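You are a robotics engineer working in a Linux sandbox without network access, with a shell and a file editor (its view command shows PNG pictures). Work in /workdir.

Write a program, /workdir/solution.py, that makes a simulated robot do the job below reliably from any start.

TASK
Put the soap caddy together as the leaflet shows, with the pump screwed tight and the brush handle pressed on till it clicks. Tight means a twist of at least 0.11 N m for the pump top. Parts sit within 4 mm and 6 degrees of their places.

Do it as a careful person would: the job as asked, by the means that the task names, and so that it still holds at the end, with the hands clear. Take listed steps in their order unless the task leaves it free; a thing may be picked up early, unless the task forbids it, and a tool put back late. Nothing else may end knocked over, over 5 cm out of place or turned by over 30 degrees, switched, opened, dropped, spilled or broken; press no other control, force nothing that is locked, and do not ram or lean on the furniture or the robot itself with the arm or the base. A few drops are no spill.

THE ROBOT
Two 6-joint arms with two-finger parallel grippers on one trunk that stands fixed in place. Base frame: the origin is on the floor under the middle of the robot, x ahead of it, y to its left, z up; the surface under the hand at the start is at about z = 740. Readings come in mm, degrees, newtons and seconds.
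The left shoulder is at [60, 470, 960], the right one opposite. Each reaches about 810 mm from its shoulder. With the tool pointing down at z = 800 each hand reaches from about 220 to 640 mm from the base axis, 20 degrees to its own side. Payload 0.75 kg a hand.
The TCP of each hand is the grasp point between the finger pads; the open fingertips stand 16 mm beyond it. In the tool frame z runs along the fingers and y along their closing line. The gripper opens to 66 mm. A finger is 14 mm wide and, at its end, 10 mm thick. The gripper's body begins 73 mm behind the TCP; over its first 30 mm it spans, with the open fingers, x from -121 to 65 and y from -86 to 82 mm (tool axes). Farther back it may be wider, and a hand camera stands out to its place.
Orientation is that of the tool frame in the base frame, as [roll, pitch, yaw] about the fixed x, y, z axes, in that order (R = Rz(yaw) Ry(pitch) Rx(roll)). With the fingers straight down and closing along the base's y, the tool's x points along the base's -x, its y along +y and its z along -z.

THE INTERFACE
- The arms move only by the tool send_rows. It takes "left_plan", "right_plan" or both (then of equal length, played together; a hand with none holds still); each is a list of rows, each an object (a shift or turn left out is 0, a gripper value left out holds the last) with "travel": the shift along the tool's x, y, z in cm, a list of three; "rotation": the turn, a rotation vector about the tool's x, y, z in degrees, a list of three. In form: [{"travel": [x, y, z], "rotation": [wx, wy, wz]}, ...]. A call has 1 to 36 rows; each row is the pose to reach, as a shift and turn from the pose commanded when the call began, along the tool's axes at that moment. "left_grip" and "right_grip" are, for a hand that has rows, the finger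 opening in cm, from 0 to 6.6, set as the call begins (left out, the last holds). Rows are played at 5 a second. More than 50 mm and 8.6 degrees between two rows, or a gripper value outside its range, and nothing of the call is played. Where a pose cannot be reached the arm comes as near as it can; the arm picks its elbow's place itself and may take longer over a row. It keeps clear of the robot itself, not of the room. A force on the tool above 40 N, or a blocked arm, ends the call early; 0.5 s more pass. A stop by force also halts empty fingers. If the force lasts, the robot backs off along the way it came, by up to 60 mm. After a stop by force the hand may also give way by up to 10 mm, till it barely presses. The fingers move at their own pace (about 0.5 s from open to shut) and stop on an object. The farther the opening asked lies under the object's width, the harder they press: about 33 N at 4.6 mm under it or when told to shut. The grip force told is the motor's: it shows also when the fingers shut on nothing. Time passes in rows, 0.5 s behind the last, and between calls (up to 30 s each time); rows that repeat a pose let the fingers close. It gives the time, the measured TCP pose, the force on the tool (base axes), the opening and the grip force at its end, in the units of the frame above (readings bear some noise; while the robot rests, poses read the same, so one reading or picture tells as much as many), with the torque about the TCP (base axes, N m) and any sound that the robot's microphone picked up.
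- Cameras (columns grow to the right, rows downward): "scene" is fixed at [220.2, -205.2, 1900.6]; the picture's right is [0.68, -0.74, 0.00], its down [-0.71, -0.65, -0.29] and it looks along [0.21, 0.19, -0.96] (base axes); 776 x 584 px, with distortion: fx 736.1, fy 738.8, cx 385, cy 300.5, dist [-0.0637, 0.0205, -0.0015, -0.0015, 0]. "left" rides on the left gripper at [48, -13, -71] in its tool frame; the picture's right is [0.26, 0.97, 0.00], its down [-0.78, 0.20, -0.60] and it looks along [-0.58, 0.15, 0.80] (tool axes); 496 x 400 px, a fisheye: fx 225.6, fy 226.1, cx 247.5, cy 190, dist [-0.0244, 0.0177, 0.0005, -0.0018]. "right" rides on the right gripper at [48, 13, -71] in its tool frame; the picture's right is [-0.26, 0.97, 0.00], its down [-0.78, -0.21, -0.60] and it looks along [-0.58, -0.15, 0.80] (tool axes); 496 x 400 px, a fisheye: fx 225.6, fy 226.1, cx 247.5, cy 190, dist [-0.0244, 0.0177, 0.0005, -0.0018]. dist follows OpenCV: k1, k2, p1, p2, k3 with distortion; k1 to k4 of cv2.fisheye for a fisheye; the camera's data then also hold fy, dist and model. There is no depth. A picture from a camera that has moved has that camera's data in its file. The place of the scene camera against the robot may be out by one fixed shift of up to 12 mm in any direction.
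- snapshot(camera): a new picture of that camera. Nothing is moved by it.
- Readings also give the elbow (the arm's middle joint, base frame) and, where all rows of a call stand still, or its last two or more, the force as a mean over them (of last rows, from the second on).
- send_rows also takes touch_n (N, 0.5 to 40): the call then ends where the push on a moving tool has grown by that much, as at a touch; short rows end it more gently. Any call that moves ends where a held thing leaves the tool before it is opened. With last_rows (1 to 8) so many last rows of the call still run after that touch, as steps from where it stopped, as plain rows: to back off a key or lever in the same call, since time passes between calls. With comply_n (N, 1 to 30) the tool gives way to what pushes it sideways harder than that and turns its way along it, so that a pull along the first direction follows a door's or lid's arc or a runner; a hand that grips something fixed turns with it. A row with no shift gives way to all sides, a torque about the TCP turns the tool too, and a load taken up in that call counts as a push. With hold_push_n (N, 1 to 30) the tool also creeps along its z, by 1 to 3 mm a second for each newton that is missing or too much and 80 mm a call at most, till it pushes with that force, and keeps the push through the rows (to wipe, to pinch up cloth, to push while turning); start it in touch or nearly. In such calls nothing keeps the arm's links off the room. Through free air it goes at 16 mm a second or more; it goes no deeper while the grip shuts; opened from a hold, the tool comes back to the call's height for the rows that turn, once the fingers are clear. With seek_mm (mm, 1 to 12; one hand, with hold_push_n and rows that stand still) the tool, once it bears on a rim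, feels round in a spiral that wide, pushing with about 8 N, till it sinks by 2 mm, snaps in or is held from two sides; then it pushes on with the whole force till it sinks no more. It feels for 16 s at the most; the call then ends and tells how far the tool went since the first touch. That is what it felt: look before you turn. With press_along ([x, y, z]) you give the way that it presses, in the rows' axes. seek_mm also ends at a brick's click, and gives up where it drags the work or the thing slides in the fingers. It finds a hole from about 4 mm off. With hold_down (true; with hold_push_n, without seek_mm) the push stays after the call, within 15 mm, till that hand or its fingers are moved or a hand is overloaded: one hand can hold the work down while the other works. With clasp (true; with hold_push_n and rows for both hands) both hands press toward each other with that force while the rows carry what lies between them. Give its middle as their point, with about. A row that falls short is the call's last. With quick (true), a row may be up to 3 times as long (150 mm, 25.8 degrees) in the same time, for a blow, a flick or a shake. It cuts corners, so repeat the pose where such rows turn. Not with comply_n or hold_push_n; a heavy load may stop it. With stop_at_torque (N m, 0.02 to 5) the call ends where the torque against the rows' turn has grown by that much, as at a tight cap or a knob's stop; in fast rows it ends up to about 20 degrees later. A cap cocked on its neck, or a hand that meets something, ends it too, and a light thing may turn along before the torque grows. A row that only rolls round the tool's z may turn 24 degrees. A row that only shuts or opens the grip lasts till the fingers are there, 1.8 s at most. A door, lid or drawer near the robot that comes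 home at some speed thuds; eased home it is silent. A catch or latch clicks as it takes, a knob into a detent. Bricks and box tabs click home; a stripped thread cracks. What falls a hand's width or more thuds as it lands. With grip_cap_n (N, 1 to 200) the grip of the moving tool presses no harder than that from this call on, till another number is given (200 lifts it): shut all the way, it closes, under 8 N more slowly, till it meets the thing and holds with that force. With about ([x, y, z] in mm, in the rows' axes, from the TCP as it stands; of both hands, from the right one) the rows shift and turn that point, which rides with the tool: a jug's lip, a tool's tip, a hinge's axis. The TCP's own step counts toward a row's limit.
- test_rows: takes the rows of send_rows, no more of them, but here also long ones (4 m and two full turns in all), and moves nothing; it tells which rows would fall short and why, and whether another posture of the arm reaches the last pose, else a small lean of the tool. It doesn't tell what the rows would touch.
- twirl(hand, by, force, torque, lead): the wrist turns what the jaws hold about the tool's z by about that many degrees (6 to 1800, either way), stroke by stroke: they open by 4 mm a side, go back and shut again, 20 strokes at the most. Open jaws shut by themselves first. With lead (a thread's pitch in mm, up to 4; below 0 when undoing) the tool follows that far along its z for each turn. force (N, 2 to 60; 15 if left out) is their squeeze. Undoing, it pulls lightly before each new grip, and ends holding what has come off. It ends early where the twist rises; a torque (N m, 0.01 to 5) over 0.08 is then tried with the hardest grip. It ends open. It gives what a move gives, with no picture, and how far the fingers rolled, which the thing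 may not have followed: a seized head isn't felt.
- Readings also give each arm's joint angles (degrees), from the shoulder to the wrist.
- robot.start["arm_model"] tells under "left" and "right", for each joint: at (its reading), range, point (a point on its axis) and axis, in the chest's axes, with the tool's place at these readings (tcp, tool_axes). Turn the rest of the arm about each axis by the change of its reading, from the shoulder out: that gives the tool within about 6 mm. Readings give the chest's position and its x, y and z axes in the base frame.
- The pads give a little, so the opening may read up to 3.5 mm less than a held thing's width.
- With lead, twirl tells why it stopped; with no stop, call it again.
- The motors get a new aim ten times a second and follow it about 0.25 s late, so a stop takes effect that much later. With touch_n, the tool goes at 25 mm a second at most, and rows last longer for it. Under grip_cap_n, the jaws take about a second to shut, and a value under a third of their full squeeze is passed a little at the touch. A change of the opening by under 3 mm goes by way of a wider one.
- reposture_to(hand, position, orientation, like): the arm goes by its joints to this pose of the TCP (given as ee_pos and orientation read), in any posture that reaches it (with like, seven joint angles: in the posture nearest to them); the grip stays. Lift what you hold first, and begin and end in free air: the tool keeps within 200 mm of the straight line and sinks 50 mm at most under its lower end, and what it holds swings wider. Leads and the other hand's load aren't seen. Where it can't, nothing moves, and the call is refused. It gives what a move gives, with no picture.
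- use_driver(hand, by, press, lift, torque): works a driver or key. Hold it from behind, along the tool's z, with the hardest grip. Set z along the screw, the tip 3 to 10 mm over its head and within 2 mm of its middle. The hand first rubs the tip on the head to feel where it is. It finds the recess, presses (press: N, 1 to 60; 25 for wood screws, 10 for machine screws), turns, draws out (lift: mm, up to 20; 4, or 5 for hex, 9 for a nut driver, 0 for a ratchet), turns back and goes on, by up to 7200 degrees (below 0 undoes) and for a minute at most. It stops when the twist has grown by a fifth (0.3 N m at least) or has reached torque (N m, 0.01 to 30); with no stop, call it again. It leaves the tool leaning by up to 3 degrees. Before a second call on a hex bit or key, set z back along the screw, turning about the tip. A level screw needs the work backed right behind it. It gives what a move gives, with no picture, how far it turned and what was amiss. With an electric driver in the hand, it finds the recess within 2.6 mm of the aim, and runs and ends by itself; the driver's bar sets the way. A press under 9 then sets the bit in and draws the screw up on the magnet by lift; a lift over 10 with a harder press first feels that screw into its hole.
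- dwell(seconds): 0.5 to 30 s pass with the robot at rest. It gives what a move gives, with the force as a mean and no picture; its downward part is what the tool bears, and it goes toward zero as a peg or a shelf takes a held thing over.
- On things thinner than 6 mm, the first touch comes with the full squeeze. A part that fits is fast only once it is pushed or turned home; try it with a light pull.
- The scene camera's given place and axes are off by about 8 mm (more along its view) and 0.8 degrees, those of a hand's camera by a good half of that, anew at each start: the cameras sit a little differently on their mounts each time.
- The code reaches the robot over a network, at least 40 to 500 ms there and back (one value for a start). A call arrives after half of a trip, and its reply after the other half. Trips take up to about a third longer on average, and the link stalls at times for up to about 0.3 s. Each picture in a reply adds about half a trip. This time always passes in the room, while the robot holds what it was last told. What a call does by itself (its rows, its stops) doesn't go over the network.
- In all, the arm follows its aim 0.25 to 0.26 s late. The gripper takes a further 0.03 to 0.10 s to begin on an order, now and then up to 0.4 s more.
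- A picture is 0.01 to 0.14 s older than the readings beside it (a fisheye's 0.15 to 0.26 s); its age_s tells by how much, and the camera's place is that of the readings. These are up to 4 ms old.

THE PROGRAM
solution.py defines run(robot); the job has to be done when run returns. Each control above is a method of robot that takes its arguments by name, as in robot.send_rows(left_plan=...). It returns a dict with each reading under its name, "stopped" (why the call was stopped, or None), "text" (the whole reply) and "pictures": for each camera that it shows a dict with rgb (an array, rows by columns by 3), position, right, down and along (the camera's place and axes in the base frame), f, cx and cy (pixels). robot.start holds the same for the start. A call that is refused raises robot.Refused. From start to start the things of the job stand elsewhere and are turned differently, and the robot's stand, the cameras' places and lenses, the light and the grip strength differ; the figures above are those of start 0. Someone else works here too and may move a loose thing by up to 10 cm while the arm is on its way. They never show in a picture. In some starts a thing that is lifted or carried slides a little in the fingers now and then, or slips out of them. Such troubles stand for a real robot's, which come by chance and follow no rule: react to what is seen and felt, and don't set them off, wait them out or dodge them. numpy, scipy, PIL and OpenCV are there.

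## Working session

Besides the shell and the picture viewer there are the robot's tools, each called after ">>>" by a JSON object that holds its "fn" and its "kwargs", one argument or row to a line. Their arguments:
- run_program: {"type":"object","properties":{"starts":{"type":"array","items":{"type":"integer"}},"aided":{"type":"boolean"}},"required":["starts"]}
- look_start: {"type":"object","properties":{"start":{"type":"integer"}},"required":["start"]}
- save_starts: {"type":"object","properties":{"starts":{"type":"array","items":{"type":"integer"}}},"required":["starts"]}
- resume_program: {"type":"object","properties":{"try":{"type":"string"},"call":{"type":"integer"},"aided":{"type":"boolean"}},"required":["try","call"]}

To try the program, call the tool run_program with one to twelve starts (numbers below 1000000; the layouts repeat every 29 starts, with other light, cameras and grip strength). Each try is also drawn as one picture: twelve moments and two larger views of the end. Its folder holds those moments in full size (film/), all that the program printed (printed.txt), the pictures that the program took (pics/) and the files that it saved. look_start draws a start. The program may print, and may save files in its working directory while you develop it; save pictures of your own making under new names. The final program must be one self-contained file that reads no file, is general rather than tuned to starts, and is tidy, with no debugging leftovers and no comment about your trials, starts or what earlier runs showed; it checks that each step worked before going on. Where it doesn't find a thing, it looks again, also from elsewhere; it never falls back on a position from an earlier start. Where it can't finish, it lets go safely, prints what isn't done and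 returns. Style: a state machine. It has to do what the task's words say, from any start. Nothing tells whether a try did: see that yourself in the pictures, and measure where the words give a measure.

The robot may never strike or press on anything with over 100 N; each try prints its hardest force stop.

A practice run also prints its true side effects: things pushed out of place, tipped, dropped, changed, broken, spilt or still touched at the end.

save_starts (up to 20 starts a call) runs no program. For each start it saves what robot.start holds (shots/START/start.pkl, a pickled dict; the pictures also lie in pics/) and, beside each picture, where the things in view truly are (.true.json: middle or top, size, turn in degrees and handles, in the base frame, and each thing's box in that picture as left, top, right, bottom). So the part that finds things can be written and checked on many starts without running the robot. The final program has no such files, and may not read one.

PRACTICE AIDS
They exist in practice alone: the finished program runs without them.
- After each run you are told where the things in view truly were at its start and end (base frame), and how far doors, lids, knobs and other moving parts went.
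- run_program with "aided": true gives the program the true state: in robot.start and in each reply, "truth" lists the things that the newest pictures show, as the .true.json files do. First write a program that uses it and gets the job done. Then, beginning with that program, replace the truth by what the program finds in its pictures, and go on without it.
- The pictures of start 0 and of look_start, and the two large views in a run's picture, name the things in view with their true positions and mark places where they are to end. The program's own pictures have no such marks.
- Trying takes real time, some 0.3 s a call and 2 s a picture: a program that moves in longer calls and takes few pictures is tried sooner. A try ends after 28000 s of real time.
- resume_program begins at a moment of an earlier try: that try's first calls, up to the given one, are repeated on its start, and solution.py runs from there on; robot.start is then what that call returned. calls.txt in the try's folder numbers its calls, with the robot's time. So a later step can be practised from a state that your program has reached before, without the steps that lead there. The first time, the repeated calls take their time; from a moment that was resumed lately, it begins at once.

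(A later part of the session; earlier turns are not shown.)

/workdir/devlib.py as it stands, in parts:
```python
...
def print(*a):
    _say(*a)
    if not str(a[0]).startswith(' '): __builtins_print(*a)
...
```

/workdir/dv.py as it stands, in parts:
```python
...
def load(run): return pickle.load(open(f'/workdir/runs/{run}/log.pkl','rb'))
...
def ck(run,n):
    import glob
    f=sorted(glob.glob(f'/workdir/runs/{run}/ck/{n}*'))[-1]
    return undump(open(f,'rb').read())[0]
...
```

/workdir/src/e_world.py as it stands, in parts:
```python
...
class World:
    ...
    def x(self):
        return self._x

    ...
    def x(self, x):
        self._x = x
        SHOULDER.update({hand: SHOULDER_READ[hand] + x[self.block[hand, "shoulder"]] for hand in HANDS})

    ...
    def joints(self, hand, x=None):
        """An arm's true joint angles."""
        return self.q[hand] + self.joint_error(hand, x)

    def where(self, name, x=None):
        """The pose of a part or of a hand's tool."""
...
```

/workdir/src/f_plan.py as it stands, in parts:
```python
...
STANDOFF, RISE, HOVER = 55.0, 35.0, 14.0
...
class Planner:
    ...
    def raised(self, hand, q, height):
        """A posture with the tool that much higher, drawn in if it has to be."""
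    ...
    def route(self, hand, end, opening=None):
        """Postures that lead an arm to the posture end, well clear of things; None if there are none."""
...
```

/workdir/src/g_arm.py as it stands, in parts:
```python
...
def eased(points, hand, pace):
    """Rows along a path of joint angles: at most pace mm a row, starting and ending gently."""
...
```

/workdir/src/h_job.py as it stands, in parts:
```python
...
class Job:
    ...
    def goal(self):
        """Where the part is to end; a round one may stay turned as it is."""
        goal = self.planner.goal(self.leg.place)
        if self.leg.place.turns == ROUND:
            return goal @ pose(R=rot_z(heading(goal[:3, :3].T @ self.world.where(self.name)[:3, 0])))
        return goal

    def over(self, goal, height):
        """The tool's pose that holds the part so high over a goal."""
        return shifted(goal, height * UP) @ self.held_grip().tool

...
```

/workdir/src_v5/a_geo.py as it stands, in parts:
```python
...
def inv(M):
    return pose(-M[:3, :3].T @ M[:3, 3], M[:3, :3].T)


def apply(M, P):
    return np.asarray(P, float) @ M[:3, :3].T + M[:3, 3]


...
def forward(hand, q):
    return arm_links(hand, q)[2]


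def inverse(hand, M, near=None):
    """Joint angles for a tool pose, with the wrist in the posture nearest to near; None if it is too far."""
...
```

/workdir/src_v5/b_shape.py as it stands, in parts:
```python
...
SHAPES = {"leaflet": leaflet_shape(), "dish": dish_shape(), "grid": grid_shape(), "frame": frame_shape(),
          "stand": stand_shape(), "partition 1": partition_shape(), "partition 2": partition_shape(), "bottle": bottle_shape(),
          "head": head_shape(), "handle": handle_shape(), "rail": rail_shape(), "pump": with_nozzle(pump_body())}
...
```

>>> {"fn": "run_program", "kwargs": {
  "starts": [5156,81,173,57,179,177,178,180,181,182],
  "aided": true
}}

```text
start 5156: the program ran to its end; ended at 1299 s after 517 calls; force stops 0; side effects: none; picture: runs/041_start5156/film.png
truly, at the start (base frame, mm): drip dish middle [316.0, -26.0, 758.0], turned -95.0 degrees; bamboo grid middle [516.0, -57.0, 744.0], turned 18.0 degrees; caddy frame middle [549.0, 255.0, 770.0], turned 69.0 degrees; bamboo partition middle [565.0, -152.0, 785.0], turned -90.0 degrees; bamboo partition middle [565.0, -197.0, 785.0], turned -90.0 degrees; soap bottle middle [283.0, -267.0, 795.0], turned -122.0 degrees; brush head middle [398.0, -209.0, 761.0], turned -110.0 degrees; cloth rail middle [342.0, 253.0, 747.0], turned -93.0 degrees; pump top middle [607.0, -249.0, 756.0], turned 65.0 degrees; brush handle middle [476.0, -261.0, 767.0], turned 167.0 degrees; teal mailer left inner wall middle [313.0, -456.0, 741.0], turned to 0.0 degrees (shut 90.0, open 0.0); parts stand middle [565.0, -202.0, 781.0], turned -90.0 degrees; teal mailer left wall top middle [313.0, -490.0, 741.0], turned to 0.0 degrees (shut 90.0, open 0.0); teal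 mailer left back ear middle [402.0, -534.0, 741.0], turned to 0.0 degrees (shut 90.0, open 0.0); teal mailer left outer wall middle [313.0, -525.0, 741.0], turned to -0.0 degrees (shut 90.0, open 0.0); teal mailer left lid wing middle [493.0, -545.0, 741.0], turned to 0.0 degrees (shut 90.0, open 0.0)
truly, at the end (base frame, mm): drip dish middle [316.0, -26.0, 758.0], turned -95.0 degrees; bamboo grid middle [302.0, -25.0, 754.0], turned -95.0 degrees; caddy frame middle [303.0, -24.0, 788.0], turned 85.0 degrees; bamboo partition middle [300.0, -65.0, 795.0], turned 85.0 degrees; bamboo partition middle [306.0, 16.0, 795.0], turned -95.0 degrees; soap bottle middle [309.0, 47.0, 813.0], turned 122.0 degrees; cloth rail middle [353.0, -29.0, 822.0], turned 85.0 degrees; pump top middle [299.0, 48.0, 847.0], turned -93.0 degrees; brush handle middle [296.0, -94.0, 818.0], turned -153.0 degrees; teal mailer left inner wall middle [313.0, -456.0, 741.0], turned to 0.0 degrees (shut 90.0, open 0.0); teal mailer left wall top middle [313.0, -490.0, 741.0], turned to 0.0 degrees (shut 90.0, open 0.0); teal mailer left outer wall middle [313.0, -525.0, 741.0], turned to -0.0 degrees (shut 90.0, open 0.0); teal mailer left front ear middle [224.0, -534.0, 741.0], turned to -0.0 degrees (shut 90.0, open 0.0); teal mailer left back ear middle [402.0, -534.0, 741.0], turned to 0.0 degrees (shut 90.0, open 0.0); teal mailer middle [313.0, -650.0, 741.0], turned -90.0 degrees; teal mailer front wall middle [223.0, -650.0, 741.0], turned to 0.0 degrees (shut 90.0, open 0.0)
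truly, parts that move: teal mailer left inner wall turns from 90 (shut) to 0 (open) degrees: 0 at the start, 0 to 0 on the way, 0 at the end; teal mailer left wall top turns from 90 (shut) to 0 (open) degrees: 0 at the start, 0 to 0 on the way, 0 at the end; teal mailer left back ear turns from 90 (shut) to 0 (open) degrees: 0 at the start, 0 to 0 on the way, 0 at the end; teal mailer left outer wall turns from 90 (shut) to 0 (open) degrees: -0 at the start, -0 to -0 on the way, -0 at the end; teal mailer left lid wing turns from 90 (shut) to 0 (open) degrees: 0 at the start, 0 to 0 on the way, 0 at the end; teal mailer left front ear turns from 90 (shut) to 0 (open) degrees: -0 at the start, -0 to -0 on the way, -0 at the end; teal mailer front wall turns from 90 (shut) to 0 (open) degrees: 0 at the start, 0 to 0 on the way, 0 at the end; teal mailer tuck flap turns from 90 (shut) to 0 (open) degrees: -0 at the start, -0 to -0 on the way, -0 at the end
In insert: the frame catches
In insert: the frame catches
The soap caddy is together.
calls 517 real 2511 {'send_rows': 1378, 'snapshot': 277, 'dwell': 4} 20:36:13 MB 376 cpu 417

start 81: the program ran to its end; ended at 1476 s after 578 calls; force stops 0; side effects: none; picture: runs/041_start81/film.png
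truly, at the start (base frame, mm): drip dish middle [316.0, -26.0, 758.0], turned -95.0 degrees; bamboo grid middle [516.0, -57.0, 744.0], turned 18.0 degrees; caddy frame middle [549.0, 255.0, 770.0], turned 69.0 degrees; bamboo partition middle [565.0, -152.0, 785.0], turned -90.0 degrees; bamboo partition middle [565.0, -197.0, 785.0], turned -90.0 degrees; soap bottle middle [283.0, -267.0, 795.0], turned -122.0 degrees; brush head middle [398.0, -209.0, 761.0], turned -110.0 degrees; cloth rail middle [342.0, 253.0, 747.0], turned -93.0 degrees; pump top middle [607.0, -249.0, 756.0], turned 65.0 degrees; brush handle middle [476.0, -261.0, 767.0], turned 167.0 degrees; parts stand middle [565.0, -202.0, 781.0], turned -90.0 degrees; teal mailer left inner wall middle [313.0, -456.0, 741.0], turned to 0.0 degrees (shut 90.0, open 0.0); teal mailer left wall top middle [313.0, -490.0, 741.0], turned to 0.0 degrees (shut 90.0, open 0.0); teal mailer left outer wall middle [313.0, -525.0, 741.0], turned to -0.0 degrees (shut 90.0, open 0.0); check valve middle [300.0, 367.0, 754.0], turned -90.0 degrees; teal mailer left back ear middle [402.0, -534.0, 741.0], turned to 0.0 degrees (shut 90.0, open 0.0)
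truly, at the end (base frame, mm): drip dish middle [316.0, -26.0, 758.0], turned -95.0 degrees; bamboo grid middle [302.0, -24.0, 754.0], turned -95.0 degrees; caddy frame middle [303.0, -24.0, 788.0], turned 85.0 degrees; bamboo partition middle [299.0, -64.0, 795.0], turned 85.0 degrees; bamboo partition middle [305.0, 17.0, 795.0], turned -95.0 degrees; soap bottle middle [310.0, 47.0, 813.0], turned -96.0 degrees; brush head middle [297.0, -95.0, 779.0], turned -57.0 degrees; cloth rail middle [353.0, -28.0, 822.0], turned 85.0 degrees; pump top middle [299.0, 48.0, 847.0], turned -96.0 degrees; brush handle middle [297.0, -95.0, 818.0], turned -153.0 degrees; compression nut middle [310.0, 485.0, 751.0], turned -90.0 degrees; check valve middle [300.0, 415.0, 754.0], turned -90.0 degrees; teal mailer left inner wall middle [313.0, -456.0, 741.0], turned to 0.0 degrees (shut 90.0, open 0.0); teal mailer left wall top middle [313.0, -490.0, 741.0], turned to 0.0 degrees (shut 90.0, open 0.0); teal mailer left outer wall middle [313.0, -525.0, 741.0], turned to -0.0 degrees (shut 90.0, open 0.0); hose nozzle middle [405.0, 460.0, 762.0], turned -90.0 degrees
truly, parts that move: teal mailer left inner wall turns from 90 (shut) to 0 (open) degrees: 0 at the start, 0 to 0 on the way, 0 at the end; teal mailer left wall top turns from 90 (shut) to 0 (open) degrees: 0 at the start, 0 to 0 on the way, 0 at the end; teal mailer left outer wall turns from 90 (shut) to 0 (open) degrees: -0 at the start, -0 to -0 on the way, -0 at the end; teal mailer left back ear turns from 90 (shut) to 0 (open) degrees: 0 at the start, 0 to 0 on the way, 0 at the end; teal mailer left front ear turns from 90 (shut) to 0 (open) degrees: -0 at the start, -0 to -0 on the way, -0 at the end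; teal mailer front wall turns from 90 (shut) to 0 (open) degrees: 0 at the start, 0 to 0 on the way, 0 at the end; teal mailer back wall turns from 90 (shut) to 0 (open) degrees: -0 at the start, -0 to -0 on the way, -0 at the end; teal mailer left lid wing turns from 90 (shut) to 0 (open) degrees: 0 at the start, 0 to 0 on the way, 0 at the end
In carry: the right arm stopped: stopped in row 19 (right hand): the held thing left the tool; the commanded pose is now the measured one
In insert: the partition 1 catches
In approach: the left arm fell short
In lift: the rail has left the fingers
In recover: the left arm stopped: stopped in row 1 (left hand): the held thing left the tool; the commanded pose is now the measured one
In carry: the left arm stopped: stopped in row 11 (left hand): the held thing left the tool; the commanded pose is now the measured one
In approach: the right arm fell short
The soap caddy is together.
calls 578 real 2748 {'send_rows': 1456, 'snapshot': 354, 'dwell': 11} 20:40:47 MB 367 cpu 454

start 173: the program ran to its end; ended at 1171 s after 478 calls; force stops 0; side effects: none; picture: runs/041_start173/film.png
truly, at the start (base frame, mm): drip dish middle [362.0, 51.0, 758.0], turned -99.0 degrees; bamboo grid middle [550.0, 27.0, 744.0], turned 2.0 degrees; caddy frame middle [575.0, 304.0, 770.0], turned 129.0 degrees; bamboo partition middle [639.0, -130.0, 785.0], turned -91.0 degrees; bamboo partition middle [639.0, -175.0, 785.0], turned -91.0 degrees; soap bottle middle [379.0, -173.0, 795.0], turned -161.0 degrees; brush head middle [467.0, -222.0, 761.0], turned 122.0 degrees; cloth rail middle [389.0, 283.0, 747.0], turned -86.0 degrees; pump top middle [706.0, -270.0, 749.0], turned -150.0 degrees; brush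 handle middle [483.0, -130.0, 767.0], turned 162.0 degrees; teal mailer left inner wall middle [363.0, -406.0, 741.0], turned to 0.0 degrees (shut 90.0, open 0.0); teal mailer left wall top middle [363.0, -440.0, 741.0], turned to 0.0 degrees (shut 90.0, open 0.0); teal mailer left outer wall middle [363.0, -475.0, 741.0], turned to -0.0 degrees (shut 90.0, open 0.0); parts stand middle [639.0, -180.0, 781.0], turned -91.0 degrees; teal mailer left front ear middle [274.0, -484.0, 741.0], turned to -0.0 degrees (shut 90.0, open 0.0); teal mailer left back ear middle [452.0, -484.0, 741.0], turned to 0.0 degrees (shut 90.0, open 0.0)
truly, at the end (base frame, mm): drip dish middle [362.0, 51.0, 758.0], turned -99.0 degrees; bamboo grid middle [348.0, 53.0, 754.0], turned -99.0 degrees; caddy frame middle [349.0, 54.0, 788.0], turned 81.0 degrees; bamboo partition middle [342.0, 13.0, 795.0], turned -99.0 degrees; bamboo partition middle [355.0, 94.0, 795.0], turned -99.0 degrees; soap bottle middle [361.0, 122.0, 813.0], turned -100.0 degrees; brush head middle [339.0, -16.0, 779.0], turned 173.0 degrees; cloth rail middle [399.0, 46.0, 822.0], turned -99.0 degrees; pump top middle [350.0, 124.0, 847.0], turned -98.0 degrees; brush handle middle [339.0, -16.0, 818.0], turned -177.0 degrees; check valve middle [350.0, 465.0, 754.0], turned -90.0 degrees; check valve middle [350.0, 417.0, 754.0], turned -90.0 degrees; teal mailer left front ear middle [274.0, -484.0, 741.0], turned to -0.0 degrees (shut 90.0, open 0.0); compression nut middle [360.0, 535.0, 751.0], turned -90.0 degrees; teal mailer left outer wall middle [363.0, -475.0, 741.0], turned to -0.0 degrees (shut 90.0, open 0.0); teal mailer left wall top middle [363.0, -440.0, 741.0], turned to 0.0 degrees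 (shut 90.0, open 0.0)
truly, parts that move: teal mailer left inner wall turns from 90 (shut) to 0 (open) degrees: 0 at the start, 0 to 0 on the way, 0 at the end; teal mailer left wall top turns from 90 (shut) to 0 (open) degrees: 0 at the start, 0 to 0 on the way, 0 at the end; teal mailer left outer wall turns from 90 (shut) to 0 (open) degrees: -0 at the start, -0 to -0 on the way, -0 at the end; teal mailer left front ear turns from 90 (shut) to 0 (open) degrees: -0 at the start, -0 to -0 on the way, -0 at the end; teal mailer left back ear turns from 90 (shut) to 0 (open) degrees: 0 at the start, 0 to 0 on the way, 0 at the end; teal mailer front wall turns from 90 (shut) to 0 (open) degrees: 0 at the start, 0 to 0 on the way, 0 at the end; teal mailer left lid wing turns from 90 (shut) to 0 (open) degrees: 0 at the start, 0 to 0 on the way, 0 at the end
In insert: the frame catches
The soap caddy is together.
calls 478 real 2317 {'send_rows': 1232, 'snapshot': 274, 'dwell': 4} 20:32:57 MB 349 cpu 371

start 57: the program ran to its end; ended at 1109 s after 469 calls; force stops 0; side effects: none; picture: runs/041_start57/film.png
truly, at the start (base frame, mm): drip dish middle [362.0, 51.0, 758.0], turned -99.0 degrees; bamboo grid middle [550.0, 27.0, 744.0], turned 2.0 degrees; caddy frame middle [575.0, 304.0, 770.0], turned 129.0 degrees; bamboo partition middle [639.0, -130.0, 785.0], turned -91.0 degrees; bamboo partition middle [639.0, -175.0, 785.0], turned -91.0 degrees; soap bottle middle [379.0, -173.0, 795.0], turned -161.0 degrees; brush head middle [467.0, -222.0, 761.0], turned 122.0 degrees; cloth rail middle [389.0, 283.0, 747.0], turned -86.0 degrees; pump top middle [706.0, -270.0, 749.0], turned -150.0 degrees; brush handle middle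 [483.0, -130.0, 767.0], turned 162.0 degrees; teal mailer left inner wall middle [363.0, -406.0, 741.0], turned to 0.0 degrees (shut 90.0, open 0.0); teal mailer left wall top middle [363.0, -440.0, 741.0], turned to 0.0 degrees (shut 90.0, open 0.0); teal mailer left outer wall middle [363.0, -475.0, 741.0], turned to -0.0 degrees (shut 90.0, open 0.0); teal mailer left back ear middle [452.0, -484.0, 741.0], turned to 0.0 degrees (shut 90.0, open 0.0); parts stand middle [639.0, -180.0, 781.0], turned -91.0 degrees; teal mailer left lid wing middle [543.0, -495.0, 741.0], turned to 0.0 degrees (shut 90.0, open 0.0)
truly, at the end (base frame, mm): drip dish middle [362.0, 51.0, 758.0], turned -99.0 degrees; bamboo grid middle [348.0, 54.0, 754.0], turned -99.0 degrees; caddy frame middle [349.0, 54.0, 788.0], turned 81.0 degrees; bamboo partition middle [343.0, 14.0, 795.0], turned -99.0 degrees; bamboo partition middle [355.0, 94.0, 795.0], turned -99.0 degrees; soap bottle middle [360.0, 122.0, 813.0], turned -106.0 degrees; brush head middle [338.0, -14.0, 779.0], turned 173.0 degrees; cloth rail middle [399.0, 46.0, 822.0], turned -99.0 degrees; pump top middle [350.0, 124.0, 847.0], turned -100.0 degrees; brush handle middle [338.0, -14.0, 818.0], turned -148.0 degrees; check valve middle [350.0, 465.0, 754.0], turned -90.0 degrees; check valve middle [350.0, 417.0, 754.0], turned -90.0 degrees; compression nut middle [360.0, 535.0, 751.0], turned -90.0 degrees; teal mailer left front ear middle [274.0, -484.0, 741.0], turned to -0.0 degrees (shut 90.0, open 0.0); teal mailer left outer wall middle [363.0, -475.0, 741.0], turned to -0.0 degrees (shut 90.0, open 0.0); teal mailer left wall top middle [363.0, -440.0, 741.0], turned to 0.0 degrees (shut 90.0, open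 0.0)
truly, parts that move: teal mailer left inner wall turns from 90 (shut) to 0 (open) degrees: 0 at the start, 0 to 0 on the way, 0 at the end; teal mailer left wall top turns from 90 (shut) to 0 (open) degrees: 0 at the start, 0 to 0 on the way, 0 at the end; teal mailer left outer wall turns from 90 (shut) to 0 (open) degrees: -0 at the start, -0 to -0 on the way, -0 at the end; teal mailer left back ear turns from 90 (shut) to 0 (open) degrees: 0 at the start, 0 to 0 on the way, 0 at the end; teal mailer left lid wing turns from 90 (shut) to 0 (open) degrees: 0 at the start, 0 to 0 on the way, 0 at the end; teal mailer left front ear turns from 90 (shut) to 0 (open) degrees: -0 at the start, -0 to -0 on the way, -0 at the end; teal mailer front wall turns from 90 (shut) to 0 (open) degrees: 0 at the start, 0 to 0 on the way, 0 at the end; teal mailer back wall turns from 90 (shut) to 0 (open) degrees: -0 at the start, -0 to -0 on the way, -0 at the end
The soap caddy is together.
calls 469 real 2261 {'send_rows': 1159, 'snapshot': 325} 20:32:04 MB 347 cpu 350

start 179: the program ran to its end; ended at 1331 s after 554 calls; force stops 0; side effects: none; picture: runs/041_start179/film.png
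truly, at the start (base frame, mm): drip dish middle [387.0, 31.0, 758.0], turned -96.0 degrees; bamboo grid middle [561.0, 19.0, 744.0], turned -104.0 degrees; caddy frame middle [581.0, 266.0, 770.0], turned -127.0 degrees; bamboo partition middle [611.0, -153.0, 785.0], turned -85.0 degrees; bamboo partition middle [615.0, -198.0, 785.0], turned -85.0 degrees; soap bottle middle [358.0, -164.0, 795.0], turned 84.0 degrees; brush head middle [343.0, -257.0, 761.0], turned 91.0 degrees; cloth rail middle [399.0, 277.0, 747.0], turned -95.0 degrees; pump top middle [716.0, -287.0, 756.0], turned 170.0 degrees; brush handle middle [485.0, -219.0, 767.0], turned 34.0 degrees; teal mailer left inner wall middle [363.0, -406.0, 741.0], turned to 0.0 degrees (shut 90.0, open 0.0); teal mailer left wall top middle [363.0, -440.0, 741.0], turned to 0.0 degrees (shut 90.0, open 0.0); parts stand middle [615.0, -203.0, 781.0], turned -85.0 degrees; teal mailer left outer wall middle [363.0, -475.0, 741.0], turned to -0.0 degrees (shut 90.0, open 0.0); check valve middle [350.0, 417.0, 754.0], turned -90.0 degrees; teal mailer left front ear middle [274.0, -484.0, 741.0], turned to -0.0 degrees (shut 90.0, open 0.0)
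truly, at the end (base frame, mm): drip dish middle [387.0, 31.0, 758.0], turned -96.0 degrees; bamboo grid middle [373.0, 32.0, 754.0], turned -96.0 degrees; caddy frame middle [374.0, 32.0, 788.0], turned 84.0 degrees; bamboo partition middle [378.0, 73.0, 795.0], turned -96.0 degrees; bamboo partition middle [369.0, -9.0, 795.0], turned -96.0 degrees; soap bottle middle [383.0, 103.0, 813.0], turned 138.0 degrees; brush head middle [366.0, -38.0, 779.0], turned 145.0 degrees; cloth rail middle [424.0, 27.0, 822.0], turned -96.0 degrees; pump top middle [372.0, 104.0, 847.0], turned -94.0 degrees; brush handle middle [366.0, -38.0, 818.0], turned 40.0 degrees; check valve middle [350.0, 465.0, 754.0], turned -90.0 degrees; check valve middle [350.0, 417.0, 754.0], turned -90.0 degrees; teal mailer left front ear middle [274.0, -484.0, 741.0], turned to -0.0 degrees (shut 90.0, open 0.0); compression nut middle [360.0, 535.0, 751.0], turned -90.0 degrees; teal mailer left outer wall middle [363.0, -475.0, 741.0], turned to -0.0 degrees (shut 90.0, open 0.0); teal mailer left wall top middle [363.0, -440.0, 741.0], turned to 0.0 degrees (shut 90.0, open 0.0)
truly, parts that move: teal mailer left inner wall turns from 90 (shut) to 0 (open) degrees: 0 at the start, 0 to 0 on the way, 0 at the end; teal mailer left wall top turns from 90 (shut) to 0 (open) degrees: 0 at the start, 0 to 0 on the way, 0 at the end; teal mailer left outer wall turns from 90 (shut) to 0 (open) degrees: -0 at the start, -0 to -0 on the way, -0 at the end; teal mailer left front ear turns from 90 (shut) to 0 (open) degrees: -0 at the start, -0 to -0 on the way, -0 at the end; teal mailer front wall turns from 90 (shut) to 0 (open) degrees: 0 at the start, 0 to 0 on the way, 0 at the end; teal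 mailer left back ear turns from 90 (shut) to 0 (open) degrees: 0 at the start, 0 to 0 on the way, 0 at the end; teal mailer left lid wing turns from 90 (shut) to 0 (open) degrees: 0 at the start, 0 to 0 on the way, 0 at the end
In press: the handle doesn't go home
In check: the handle isn't where it should be
The soap caddy is together.
calls 554 real 2569 {'send_rows': 1406, 'snapshot': 325, 'dwell': 12} 20:38:21 MB 355 cpu 408

start 177: the program ran to its end; ended at 1240 s after 509 calls; force stops 0; side effects: none; picture: runs/041_start177/film.png
truly, at the start (base frame, mm): drip dish middle [407.0, 53.0, 758.0], turned -92.0 degrees; bamboo grid middle [547.0, 68.0, 744.0], turned -94.0 degrees; caddy frame middle [547.0, 291.0, 770.0], turned 97.0 degrees; bamboo partition middle [628.0, -82.0, 785.0], turned -95.0 degrees; bamboo partition middle [624.0, -127.0, 785.0], turned -95.0 degrees; soap bottle middle [477.0, -118.0, 795.0], turned -9.0 degrees; brush head middle [391.0, -158.0, 761.0], turned -164.0 degrees; cloth rail middle [374.0, 305.0, 747.0], turned -85.0 degrees; pump top middle [661.0, -219.0, 756.0], turned 45.0 degrees; brush handle middle [514.0, -218.0, 767.0], turned -120.0 degrees; teal mailer left inner wall middle [363.0, -356.0, 741.0], turned to 0.0 degrees (shut 90.0, open 0.0); teal mailer left wall top middle [363.0, -390.0, 741.0], turned to 0.0 degrees (shut 90.0, open 0.0); check valve middle [350.0, 467.0, 754.0], turned -90.0 degrees; teal mailer left outer wall middle [363.0, -425.0, 741.0], turned to -0.0 degrees (shut 90.0, open 0.0); teal mailer left front ear middle [274.0, -434.0, 741.0], turned to -0.0 degrees (shut 90.0, open 0.0); teal mailer left back ear middle [452.0, -434.0, 741.0], turned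 to 0.0 degrees (shut 90.0, open 0.0)
truly, at the end (base frame, mm): drip dish middle [407.0, 53.0, 758.0], turned -92.0 degrees; bamboo grid middle [393.0, 54.0, 754.0], turned -92.0 degrees; caddy frame middle [394.0, 53.0, 788.0], turned 88.0 degrees; bamboo partition middle [392.0, 12.0, 795.0], turned -92.0 degrees; bamboo partition middle [395.0, 94.0, 795.0], turned -92.0 degrees; soap bottle middle [396.0, 123.0, 813.0], turned -138.0 degrees; brush head middle [390.0, -16.0, 779.0], turned -121.0 degrees; cloth rail middle [444.0, 52.0, 822.0], turned -92.0 degrees; pump top middle [386.0, 124.0, 847.0], turned -92.0 degrees; brush handle middle [390.0, -16.0, 818.0], turned -91.0 degrees; check valve middle [350.0, 467.0, 754.0], turned -90.0 degrees; check valve middle [350.0, 515.0, 754.0], turned -90.0 degrees; teal mailer right front ear middle [274.0, -666.0, 741.0], turned to -0.0 degrees (shut 90.0, open 0.0); teal mailer front wall middle [273.0, -550.0, 741.0], turned to 0.0 degrees (shut 90.0, open 0.0); compression nut middle [360.0, 585.0, 751.0], turned -90.0 degrees; hose nozzle middle [455.0, 490.0, 762.0], turned -90.0 degrees
truly, parts that move: teal mailer left inner wall turns from 90 (shut) to 0 (open) degrees: 0 at the start, 0 to 0 on the way, 0 at the end; teal mailer left wall top turns from 90 (shut) to 0 (open) degrees: 0 at the start, 0 to 0 on the way, 0 at the end; teal mailer left outer wall turns from 90 (shut) to 0 (open) degrees: -0 at the start, -0 to -0 on the way, -0 at the end; teal mailer left front ear turns from 90 (shut) to 0 (open) degrees: -0 at the start, -0 to -0 on the way, -0 at the end; teal mailer left back ear turns from 90 (shut) to 0 (open) degrees: 0 at the start, 0 to 0 on the way, 0 at the end; teal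 mailer right front ear turns from 90 (shut) to 0 (open) degrees: -0 at the start, -0 to -0 on the way, -0 at the end; teal mailer front wall turns from 90 (shut) to 0 (open) degrees: 0 at the start, 0 to 0 on the way, 0 at the end; teal mailer right outer wall turns from 90 (shut) to 0 (open) degrees: -0 at the start, -0 to -0 on the way, -0 at the end
In carry: the left arm stopped: stopped in row 13 (left hand): the held thing left the tool; the commanded pose is now the measured one
The soap caddy is together.
calls 509 real 2447 {'send_rows': 1284, 'snapshot': 288, 'dwell': 4} 20:35:09 MB 348 cpu 414

start 178: the program ran to its end; ended at 1228 s after 495 calls; force stops 0; side effects: none; picture: runs/041_start178/film.png
truly, at the start (base frame, mm): drip dish middle [334.0, -98.0, 758.0], turned -79.0 degrees; bamboo grid middle [494.0, -96.0, 744.0], turned -82.0 degrees; caddy frame middle [481.0, 165.0, 770.0], turned 96.0 degrees; bamboo partition middle [551.0, -241.0, 785.0], turned -81.0 degrees; bamboo partition middle [558.0, -286.0, 785.0], turned -81.0 degrees; soap bottle middle [284.0, -366.0, 795.0], turned 101.0 degrees; brush head middle [411.0, -289.0, 761.0], turned 153.0 degrees; cloth rail middle [328.0, 126.0, 747.0], turned -93.0 degrees; pump top middle [524.0, 2.0, 764.0], turned -26.0 degrees; brush handle middle [444.0, -391.0, 767.0], turned -44.0 degrees; parts stand middle [559.0, -291.0, 781.0], turned -81.0 degrees; check valve middle [300.0, 267.0, 754.0], turned -90.0 degrees; teal mailer left inner wall middle [313.0, -556.0, 741.0], turned to 0.0 degrees (shut 90.0, open 0.0); hose nozzle middle [405.0, 290.0, 762.0], turned -90.0 degrees; teal mailer left wall top middle [313.0, -590.0, 741.0], turned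 to 0.0 degrees (shut 90.0, open 0.0); teal mailer left back ear middle [402.0, -634.0, 741.0], turned to 0.0 degrees (shut 90.0, open 0.0)
truly, at the end (base frame, mm): drip dish middle [334.0, -98.0, 758.0], turned -79.0 degrees; bamboo grid middle [321.0, -101.0, 754.0], turned 101.0 degrees; caddy frame middle [321.0, -101.0, 788.0], turned 102.0 degrees; bamboo partition middle [329.0, -141.0, 795.0], turned -78.0 degrees; bamboo partition middle [312.0, -61.0, 795.0], turned -78.0 degrees; soap bottle middle [305.0, -32.0, 813.0], turned -7.0 degrees; brush head middle [335.0, -169.0, 779.0], turned -135.0 degrees; cloth rail middle [371.0, -91.0, 822.0], turned 101.0 degrees; pump top middle [295.0, -35.0, 847.0], turned -78.0 degrees; brush handle middle [335.0, -169.0, 818.0], turned 43.0 degrees; compression nut middle [310.0, 385.0, 751.0], turned -90.0 degrees; teal mailer left inner wall middle [313.0, -556.0, 741.0], turned to 0.0 degrees (shut 90.0, open 0.0); teal mailer left wall top middle [313.0, -590.0, 741.0], turned to 0.0 degrees (shut 90.0, open 0.0); hose nozzle middle [405.0, 360.0, 762.0], turned -90.0 degrees; trap bottom middle [310.0, 635.0, 768.0], turned -78.0 degrees; check valve middle [300.0, 315.0, 754.0], turned -90.0 degrees
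truly, parts that move: teal mailer left inner wall turns from 90 (shut) to 0 (open) degrees: 0 at the start, 0 to 0 on the way, 0 at the end; teal mailer left wall top turns from 90 (shut) to 0 (open) degrees: 0 at the start, 0 to 0 on the way, 0 at the end; teal mailer left back ear turns from 90 (shut) to 0 (open) degrees: 0 at the start, 0 to 0 on the way, 0 at the end; teal mailer left outer wall turns from 90 (shut) to 0 (open) degrees: -0 at the start, -0 to -0 on the way, -0 at the end; teal mailer left front ear turns from 90 (shut) to 0 (open) degrees: -0 at the start, -0 to -0 on the way, -0 at the end; teal mailer left lid wing turns from 90 (shut) to 0 (open) degrees: 0 at the start, 0 to 0 on the way, 0 at the end
The soap caddy is together.
calls 495 real 2457 {'send_rows': 1309, 'snapshot': 289} 20:35:53 MB 344 cpu 393

start 180: the program ran to its end; ended at 1353 s after 547 calls; force stops 0; side effects: none; picture: runs/041_start180/film.png
truly, at the start (base frame, mm): drip dish middle [412.0, 93.0, 758.0], turned -90.0 degrees; bamboo grid middle [605.0, 95.0, 744.0], turned 30.0 degrees; caddy frame middle [623.0, 305.0, 770.0], turned -77.0 degrees; bamboo partition middle [566.0, -76.0, 785.0], turned -125.0 degrees; bamboo partition middle [541.0, -113.0, 785.0], turned -125.0 degrees; soap bottle middle [400.0, -112.0, 795.0], turned -79.0 degrees; brush head middle [370.0, -204.0, 761.0], turned -166.0 degrees; cloth rail middle [438.0, 329.0, 747.0], turned -94.0 degrees; pump top middle [534.0, 90.0, 763.0], turned -80.0 degrees; brush handle middle [739.0, -182.0, 767.0], turned 34.0 degrees; check valve middle [400.0, 467.0, 754.0], turned -90.0 degrees; check valve middle [400.0, 515.0, 754.0], turned -90.0 degrees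; hose nozzle middle [505.0, 490.0, 762.0], turned -90.0 degrees; parts stand middle [538.0, -117.0, 781.0], turned -125.0 degrees
truly, at the end (base frame, mm): drip dish middle [412.0, 93.0, 758.0], turned -90.0 degrees; bamboo grid middle [398.0, 94.0, 754.0], turned -90.0 degrees; caddy frame middle [398.0, 94.0, 788.0], turned -89.0 degrees; bamboo partition middle [397.0, 135.0, 795.0], turned -90.0 degrees; bamboo partition middle [398.0, 53.0, 795.0], turned -90.0 degrees; soap bottle middle [399.0, 165.0, 813.0], turned 21.0 degrees; brush head middle [398.0, 25.0, 779.0], turned 83.0 degrees; cloth rail middle [449.0, 93.0, 822.0], turned -90.0 degrees; pump top middle [388.0, 165.0, 847.0], turned -90.0 degrees; brush handle middle [398.0, 25.0, 818.0], turned 110.0 degrees; teal mailer left front ear middle [324.0, -434.0, 741.0], turned to -0.0 degrees (shut 90.0, open 0.0); check valve middle [400.0, 467.0, 754.0], turned -90.0 degrees; check valve middle [400.0, 515.0, 754.0], turned -90.0 degrees; teal mailer front wall middle [323.0, -550.0, 741.0], turned to 0.0 degrees (shut 90.0, open 0.0); teal mailer left outer wall middle [413.0, -425.0, 741.0], turned to -0.0 degrees (shut 90.0, open 0.0); teal mailer left wall top middle [413.0, -390.0, 741.0], turned to 0.0 degrees (shut 90.0, open 0.0)
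truly, parts that move: teal mailer left front ear turns from 90 (shut) to 0 (open) degrees: -0 at the start, -0 to -0 on the way, -0 at the end; teal mailer front wall turns from 90 (shut) to 0 (open) degrees: 0 at the start, 0 to 0 on the way, 0 at the end; teal mailer left outer wall turns from 90 (shut) to 0 (open) degrees: -0 at the start, -0 to -0 on the way, -0 at the end; teal mailer left wall top turns from 90 (shut) to 0 (open) degrees: 0 at the start, 0 to 0 on the way, 0 at the end; teal mailer left inner wall turns from 90 (shut) to 0 (open) degrees: 0 at the start, 0 to 0 on the way, 0 at the end; teal mailer left lid wing turns from 90 (shut) to 0 (open) degrees: 0 at the start, 0 to 0 on the way, 0 at the end; teal mailer left back ear turns from 90 (shut) to 0 (open) degrees: 0 at the start, 0 to 0 on the way, 0 at the end
In drag: the left arm doesn't reach
In insert: the partition 1 catches
In lift: the head has left the fingers
In recover: the right arm stopped: stopped in row 1 (right hand): the held thing left the tool; the commanded pose is now the measured one
The soap caddy is together.
calls 547 real 2645 {'send_rows': 1418, 'snapshot': 323, 'dwell': 7} 20:39:06 MB 352 cpu 437

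start 181: the program ran to its end; ended at 484 s after 154 calls; force stops 0; side effects: td wall1 on the floor; picture: runs/041_start181/film.png
truly, at the start (base frame, mm): drip dish middle [392.0, 69.0, 758.0], turned -91.0 degrees; bamboo grid middle [506.0, 60.0, 744.0], turned -88.0 degrees; caddy frame middle [607.0, 241.0, 770.0], turned -82.0 degrees; bamboo partition middle [623.0, -56.0, 785.0], turned -89.0 degrees; bamboo partition middle [624.0, -101.0, 785.0], turned -89.0 degrees; soap bottle middle [323.0, -117.0, 795.0], turned -88.0 degrees; brush head middle [420.0, -116.0, 761.0], turned 30.0 degrees; cloth rail middle [370.0, 328.0, 747.0], turned -92.0 degrees; pump top middle [430.0, -213.0, 756.0], turned -119.0 degrees; brush handle middle [579.0, 39.0, 767.0], turned -21.0 degrees; teal mailer left inner wall middle [363.0, -356.0, 741.0], turned to 0.0 degrees (shut 90.0, open 0.0); teal mailer left wall top middle [363.0, -390.0, 741.0], turned to 0.0 degrees (shut 90.0, open 0.0); parts stand middle [624.0, -106.0, 781.0], turned -89.0 degrees; teal mailer left outer wall middle [363.0, -425.0, 741.0], turned to -0.0 degrees (shut 90.0, open 0.0); teal mailer left back ear middle [452.0, -434.0, 741.0], turned to 0.0 degrees (shut 90.0, open 0.0); teal mailer left front ear middle [274.0, -434.0, 741.0], turned to -0.0 degrees (shut 90.0, open 0.0)
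truly, at the end (base frame, mm): drip dish middle [392.0, 69.0, 758.0], turned -91.0 degrees; bamboo grid middle [379.0, 69.0, 754.0], turned 89.0 degrees; caddy frame middle [378.0, 70.0, 788.0], turned -91.0 degrees; bamboo partition middle [624.0, -55.0, 785.0], turned -89.0 degrees; soap bottle middle [323.0, -117.0, 795.0], turned -88.0 degrees; brush head middle [420.0, -116.0, 761.0], turned 30.0 degrees; cloth rail middle [371.0, 328.0, 747.0], turned -91.0 degrees; pump top middle [430.0, -213.0, 756.0], turned -119.0 degrees; brush handle middle [579.0, 39.0, 767.0], turned -21.0 degrees; check valve middle [350.0, 467.0, 754.0], turned -90.0 degrees; teal mailer left front ear middle [274.0, -434.0, 741.0], turned to -0.0 degrees (shut 90.0, open 0.0); teal mailer left outer wall middle [363.0, -425.0, 741.0], turned to -0.0 degrees (shut 90.0, open 0.0); teal mailer front wall middle [273.0, -550.0, 741.0], turned to 0.0 degrees (shut 90.0, open 0.0); teal mailer left wall top middle [363.0, -390.0, 741.0], turned to 0.0 degrees (shut 90.0, open 0.0); teal mailer middle [363.0, -550.0, 741.0], turned -90.0 degrees; compression nut middle [360.0, 585.0, 751.0], turned -90.0 degrees
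truly, parts that move: teal mailer left inner wall turns from 90 (shut) to 0 (open) degrees: 0 at the start, 0 to 0 on the way, 0 at the end; teal mailer left wall top turns from 90 (shut) to 0 (open) degrees: 0 at the start, 0 to 0 on the way, 0 at the end; teal mailer left outer wall turns from 90 (shut) to 0 (open) degrees: -0 at the start, -0 to -0 on the way, -0 at the end; teal mailer left back ear turns from 90 (shut) to 0 (open) degrees: 0 at the start, 0 to 0 on the way, 0 at the end; teal mailer left front ear turns from 90 (shut) to 0 (open) degrees: -0 at the start, -0 to -0 on the way, -0 at the end; teal mailer front wall turns from 90 (shut) to 0 (open) degrees: 0 at the start, 0 to 0 on the way, 0 at the end; teal mailer left lid wing turns from 90 (shut) to 0 (open) degrees: 0 at the start, 0 to 0 on the way, 0 at the end; teal mailer back wall turns from 90 (shut) to 0 (open) degrees: -0 at the start, -0 to -0 on the way, -0 at the end
In carry: the left arm stopped: stopped in row 33 (left hand): the held thing left the tool; the commanded pose is now the measured one
Giving up: no way is left to move the partition 1
Not done: partition 1, partition 2, bottle, pump, head, handle, rail.
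calls 154 real 1201 {'send_rows': 480, 'snapshot': 208, 'dwell': 2} 20:15:01 MB 318 cpu 206

start 182: the program ran to its end; ended at 1220 s after 478 calls; force stops 0; side effects: none; picture: runs/041_start182/film.png
truly, at the start (base frame, mm): drip dish middle [321.0, 153.0, 758.0], turned -88.0 degrees; bamboo grid middle [500.0, 186.0, 744.0], turned -19.0 degrees; caddy frame middle [553.0, 380.0, 770.0], turned 68.0 degrees; bamboo partition middle [572.0, -37.0, 785.0], turned -98.0 degrees; bamboo partition middle [566.0, -82.0, 785.0], turned -98.0 degrees; soap bottle middle [460.0, 72.0, 795.0], turned -165.0 degrees; brush head middle [385.0, -110.0, 761.0], turned -102.0 degrees; cloth rail middle [374.0, 393.0, 747.0], turned -99.0 degrees; pump top middle [410.0, 10.0, 756.0], turned -38.0 degrees; brush handle middle [289.0, -18.0, 767.0], turned -117.0 degrees; parts stand middle [565.0, -87.0, 781.0], turned -98.0 degrees; teal mailer left inner wall middle [313.0, -306.0, 741.0], turned to 0.0 degrees (shut 90.0, open 0.0); hose nozzle middle [405.0, 540.0, 762.0], turned -90.0 degrees; teal mailer left wall top middle [313.0, -340.0, 741.0], turned to 0.0 degrees (shut 90.0, open 0.0); check valve middle [300.0, 517.0, 754.0], turned -90.0 degrees; leaflet middle [741.0, 68.0, 873.0], turned -88.0 degrees
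truly, at the end (base frame, mm): drip dish middle [321.0, 153.0, 758.0], turned -88.0 degrees; bamboo grid middle [307.0, 153.0, 754.0], turned -89.0 degrees; caddy frame middle [308.0, 154.0, 788.0], turned -88.0 degrees; bamboo partition middle [309.0, 112.0, 795.0], turned -88.0 degrees; bamboo partition middle [306.0, 194.0, 795.0], turned -88.0 degrees; soap bottle middle [306.0, 225.0, 813.0], turned 5.0 degrees; brush head middle [309.0, 83.0, 779.0], turned 126.0 degrees; cloth rail middle [358.0, 154.0, 822.0], turned 92.0 degrees; pump top middle [295.0, 225.0, 847.0], turned -87.0 degrees; brush handle middle [309.0, 83.0, 818.0], turned -159.0 degrees; check valve middle [300.0, 517.0, 754.0], turned -90.0 degrees; check valve middle [300.0, 565.0, 754.0], turned -90.0 degrees; teal mailer middle [313.0, -500.0, 741.0], turned -90.0 degrees; hose nozzle middle [405.0, 540.0, 762.0], turned -90.0 degrees; teal mailer front wall middle [223.0, -500.0, 741.0], turned to 0.0 degrees (shut 90.0, open 0.0); teal mailer left outer wall middle [313.0, -375.0, 741.0], turned to -0.0 degrees (shut 90.0, open 0.0)
truly, parts that move: teal mailer left inner wall turns from 90 (shut) to 0 (open) degrees: 0 at the start, 0 to 0 on the way, 0 at the end; teal mailer left wall top turns from 90 (shut) to 0 (open) degrees: 0 at the start, 0 to 0 on the way, 0 at the end; teal mailer front wall turns from 90 (shut) to 0 (open) degrees: 0 at the start, 0 to 0 on the way, 0 at the end; teal mailer left outer wall turns from 90 (shut) to 0 (open) degrees: -0 at the start, -0 to -0 on the way, -0 at the end; teal mailer back wall turns from 90 (shut) to 0 (open) degrees: -0 at the start, -0 to -0 on the way, -0 at the end; teal mailer left front ear turns from 90 (shut) to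 0 (open) degrees: -0 at the start, -0 to -0 on the way, -0 at the end; teal mailer left back ear turns from 90 (shut) to 0 (open) degrees: 0 at the start, 0 to 0 on the way, 0 at the end
The grid has moved.
In carry: the left arm stopped: stopped in row 9 (left hand): the held thing left the tool; the commanded pose is now the measured one
The soap caddy is together.
calls 478 real 2401 {'send_rows': 1264, 'snapshot': 295, 'dwell': 3} 20:35:36 MB 350 cpu 399
```

```bash
cd /workdir; export OMP_NUM_THREADS=1 OPENBLAS_NUM_THREADS=1; grep -v -E '^    arrive|^   look' runs/041_start181/trace.txt | cut -c1-170 | tail -32; cat > t21.py <<'E'
from dv import *
R='041_start181'; L=load(R)['log']
n0=[e['n'] for e in L if e['r'] and 'left the tool' in str(e['r'].get('stopped'))][0]
for e in L:
    if n0-4<=e['n']<=n0+4 and e['r']:
        r=e['r']; 
        if 'right_ee_pos' in r: print(e['n'],e['name'],{k:(len(v) if 'plan' in k else v) for k,v in e['k'].items()},r['left_ee_pos'],r['left_orientation'],r['left_gripper_width'],str(r['stopped'])[:60],r.get('heard'))
        print('     ',[t['centre'] for t in r.get('truth',[]) if t['name']=='bamboo partition' and 'centre' in t])
E
python t21.py
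```

```text
83 check frame t=211 real=648
  placed frame [-0.1 -0.4 -0.1 -0.1 -0.1  0. ]
85 choose frame t=211 real=655
86 approach partition 1 t=211 real=671 right cost 8.6 z [ 0.   0.9 -0.5] at [  0.  -24.4  41.2] w 5 to None True
93 grip partition 1 t=239 real=714
  width 4.0 of 5 [-0.1 -0.1  0.1  0.2  0.2  0. ]
96 lift partition 1 t=245 real=723
  slid [ 0.2  0.9 -0.   0.4 -0.1 -0.2] sunk 26.656486778780007 27.133943204894997
98 carry partition 1 t=247 real=730
100 approach partition 1 t=253 real=744 left cost 0.8 z [ 0.  -0.3 -0.9] at [ 0.   2.9 70. ] w 5 to frame False
104 grip partition 1 t=264 real=777
  width 3.9 of 5 [ 0.3 -0.   0.6  0.   0.   0. ]
112 lift partition 1 t=280 real=802
  slid [-0.  -0.2 -2.8 -0.8 -0.1 -0. ] sunk 23.069350300385352 26.834956616928167
113 carry partition 1 t=280 real=806
In carry: the left arm stopped: stopped in row 33 (left hand): the held thing left the tool; the commanded pose is now the measured one
114 recover partition 1 t=290 real=816
118 choose partition 1 t=295 real=821
118 seek partition 1 t=295 real=821
   adopt partition 1 [0.47, 0.72, 0.52, 0.71, 0.7, 0.73, 0.58] [-250.5  258.   226.3  -15.9   18.8  -86.7]
   adopt partition 1 [0.65, 0.59, 0.57, 0.67, 0.74, 0.0] [-247.7  272.7  209.9  -20.3   15.5  -87.9]
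   adopt partition 1 [0.0, 0.43, 0.43, 0.44, 0.42, 0.42, 0.84] [  88.5   -1.3 -137.6  126.1   -6.  -126.7]
135 choose partition 1 t=387 real=986
136 examine partition 1 t=387 real=1006
141 choose partition 1 t=422 real=1035
142 examine partition 1 t=422 real=1055
146 choose partition 1 t=439 real=1075
147 examine partition 1 t=439 real=1139
151 choose partition 1 t=460 real=1164
Giving up: no way is left to move the partition 1
152 finish partition 1 t=460 real=1187
Not done: partition 1, partition 2, bottle, pump, head, handle, rail.
110 send_rows {'right_plan': 1} [508.9, 1.6, 859.3] [179.4, -39.4, -94.7] 3.9 None None
      [[624.0, -55.0, 785.0], [505.0, -13.0, 821.0]]
111 send_rows {'right_plan': 1, 'right_grip': 1.7} [509.1, 1.4, 859.2] [179.4, -39.3, -94.7] 3.9 None None
      [[624.0, -55.0, 785.0], [505.0, -13.0, 821.0]]
112 send_rows {'right_plan': 9} [509.1, 1.3, 858.9] [179.5, -39.3, -94.7] 3.9 None None
      [[624.0, -55.0, 785.0], [505.0, -13.0, 821.0]]
      [[624.0, -55.0, 785.0], [505.0, -13.0, 821.0]]
114 send_rows {'left_plan': 36} [404.5, 200.7, 959.0] [-176.3, -16.5, -177.0] 0.0 stopped in row 33 (left hand): the held thing left the tool; thud, thud, thud
      [[624.0, -55.0, 785.0], [696.0, 294.0, 40.0]]
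115 dwell {'seconds': 1} [404.1, 201.1, 958.6] [-176.4, -16.5, -177.0] 0.0 None None
      [[624.0, -55.0, 785.0], [820.0, 290.0, 37.0]]
116 send_rows {'left_plan': 1} [403.8, 200.9, 968.6] [-175.5, -15.3, -177.4] 0.0 None None
      [[624.0, -55.0, 785.0], [820.0, 290.0, 37.0]]
117 send_rows {'left_plan': 1, 'left_grip': 1.9} [403.8, 201.0, 968.7] [-175.5, -15.2, -177.6] 18.8 None None
      [[624.0, -55.0, 785.0], [820.0, 290.0, 37.0]]
118 send_rows {'left_plan': 7} [410.5, 203.0, 1022.4] [-174.3, -13.5, -178.5] 18.8 None None
      [[624.0, -55.0, 785.0], [820.0, 290.0, 37.0]]
```

View /workdir/runs/041_start181/film.png

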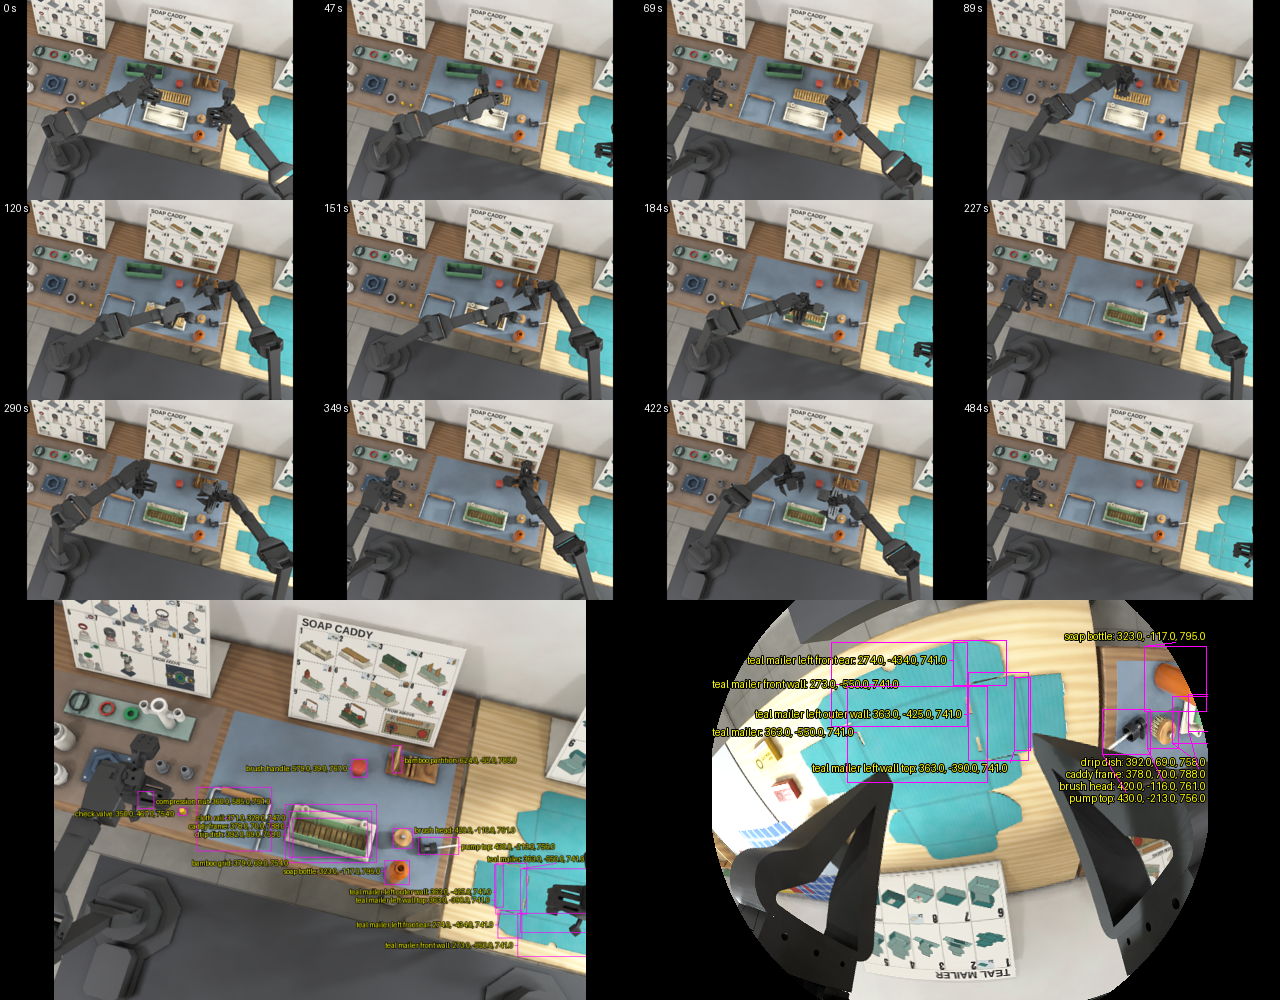

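```bash
cd /workdir; export OMP_NUM_THREADS=1 OPENBLAS_NUM_THREADS=1; cat > t21.py <<'E'
from dv import *
R='041_start181'; job=ck(R,'113_carry'); w=job.world; w.x=w.x; P=job.planner; place=job.leg.place; hand=job.hand
q=inverse(hand,job.over(P.goal(place),place.entry+HOVER)); q=P.raised(hand,q,25)
way=P.route(hand,q); print(P.area); print(w.joints(hand).round(),[x.round() for x in way],P.home[hand])
G=inv(w.where(hand))@w.where('partition 1')
for r in eased([w.joints(hand),*way],hand,30)[::3]: print(apply(forward(hand,r)@G,SHAPES['partition 1'].middle).round(),end=' ')
print(); print(w.where('right')[:3,3])
E
python t21.py; grep -h -E "^In (carry|lift|insert).*left" runs/0{38,39,40,41}*/printed.txt | cut -c1-60 | sort | uniq -c
```

```text
[[ 293.2  -258.45]
 [ 650.54  419.37]]
[ -37.   56.   47.  -36.   61. -106.] [array([  0., -20., 126.,   0.,  74.,   0.]), array([-43.,  37.,  62., -13.,  96., -42.])] [  0.   -20.35 126.27   0.    74.08   0.  ]
[507.  -7. 823.] [523.  52. 853.] [527. 136. 889.] [511. 221. 919.] [476. 302. 940.] [423. 375. 952.] [356. 437. 952.] [334. 444. 952.] [382. 369. 957.] [407. 284. 948.] [406. 198. 926.] [385. 126. 900.] [378. 112. 894.] 
[495.96 -69.02 872.95]
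      1 In carry: the left arm stopped: stopped in row 11 (left hand
      1 In carry: the left arm stopped: stopped in row 13 (left hand
      1 In carry: the left arm stopped: stopped in row 33 (left hand
      1 In carry: the left arm stopped: stopped in row 9 (left hand)
      1 In carry: the right arm stopped: stopped in row 15 (right ha
      1 In carry: the right arm stopped: stopped in row 19 (right ha
      1 In insert: the right arm stopped: stopped in row 8 (right ha
      1 In lift: the head has left the fingers
      2 In lift: the left arm stopped: stopped in row 6 (left hand):
      1 In lift: the rail has left the fingers
      1 In lift: the right arm stopped: stopped in row 6 (right hand
```

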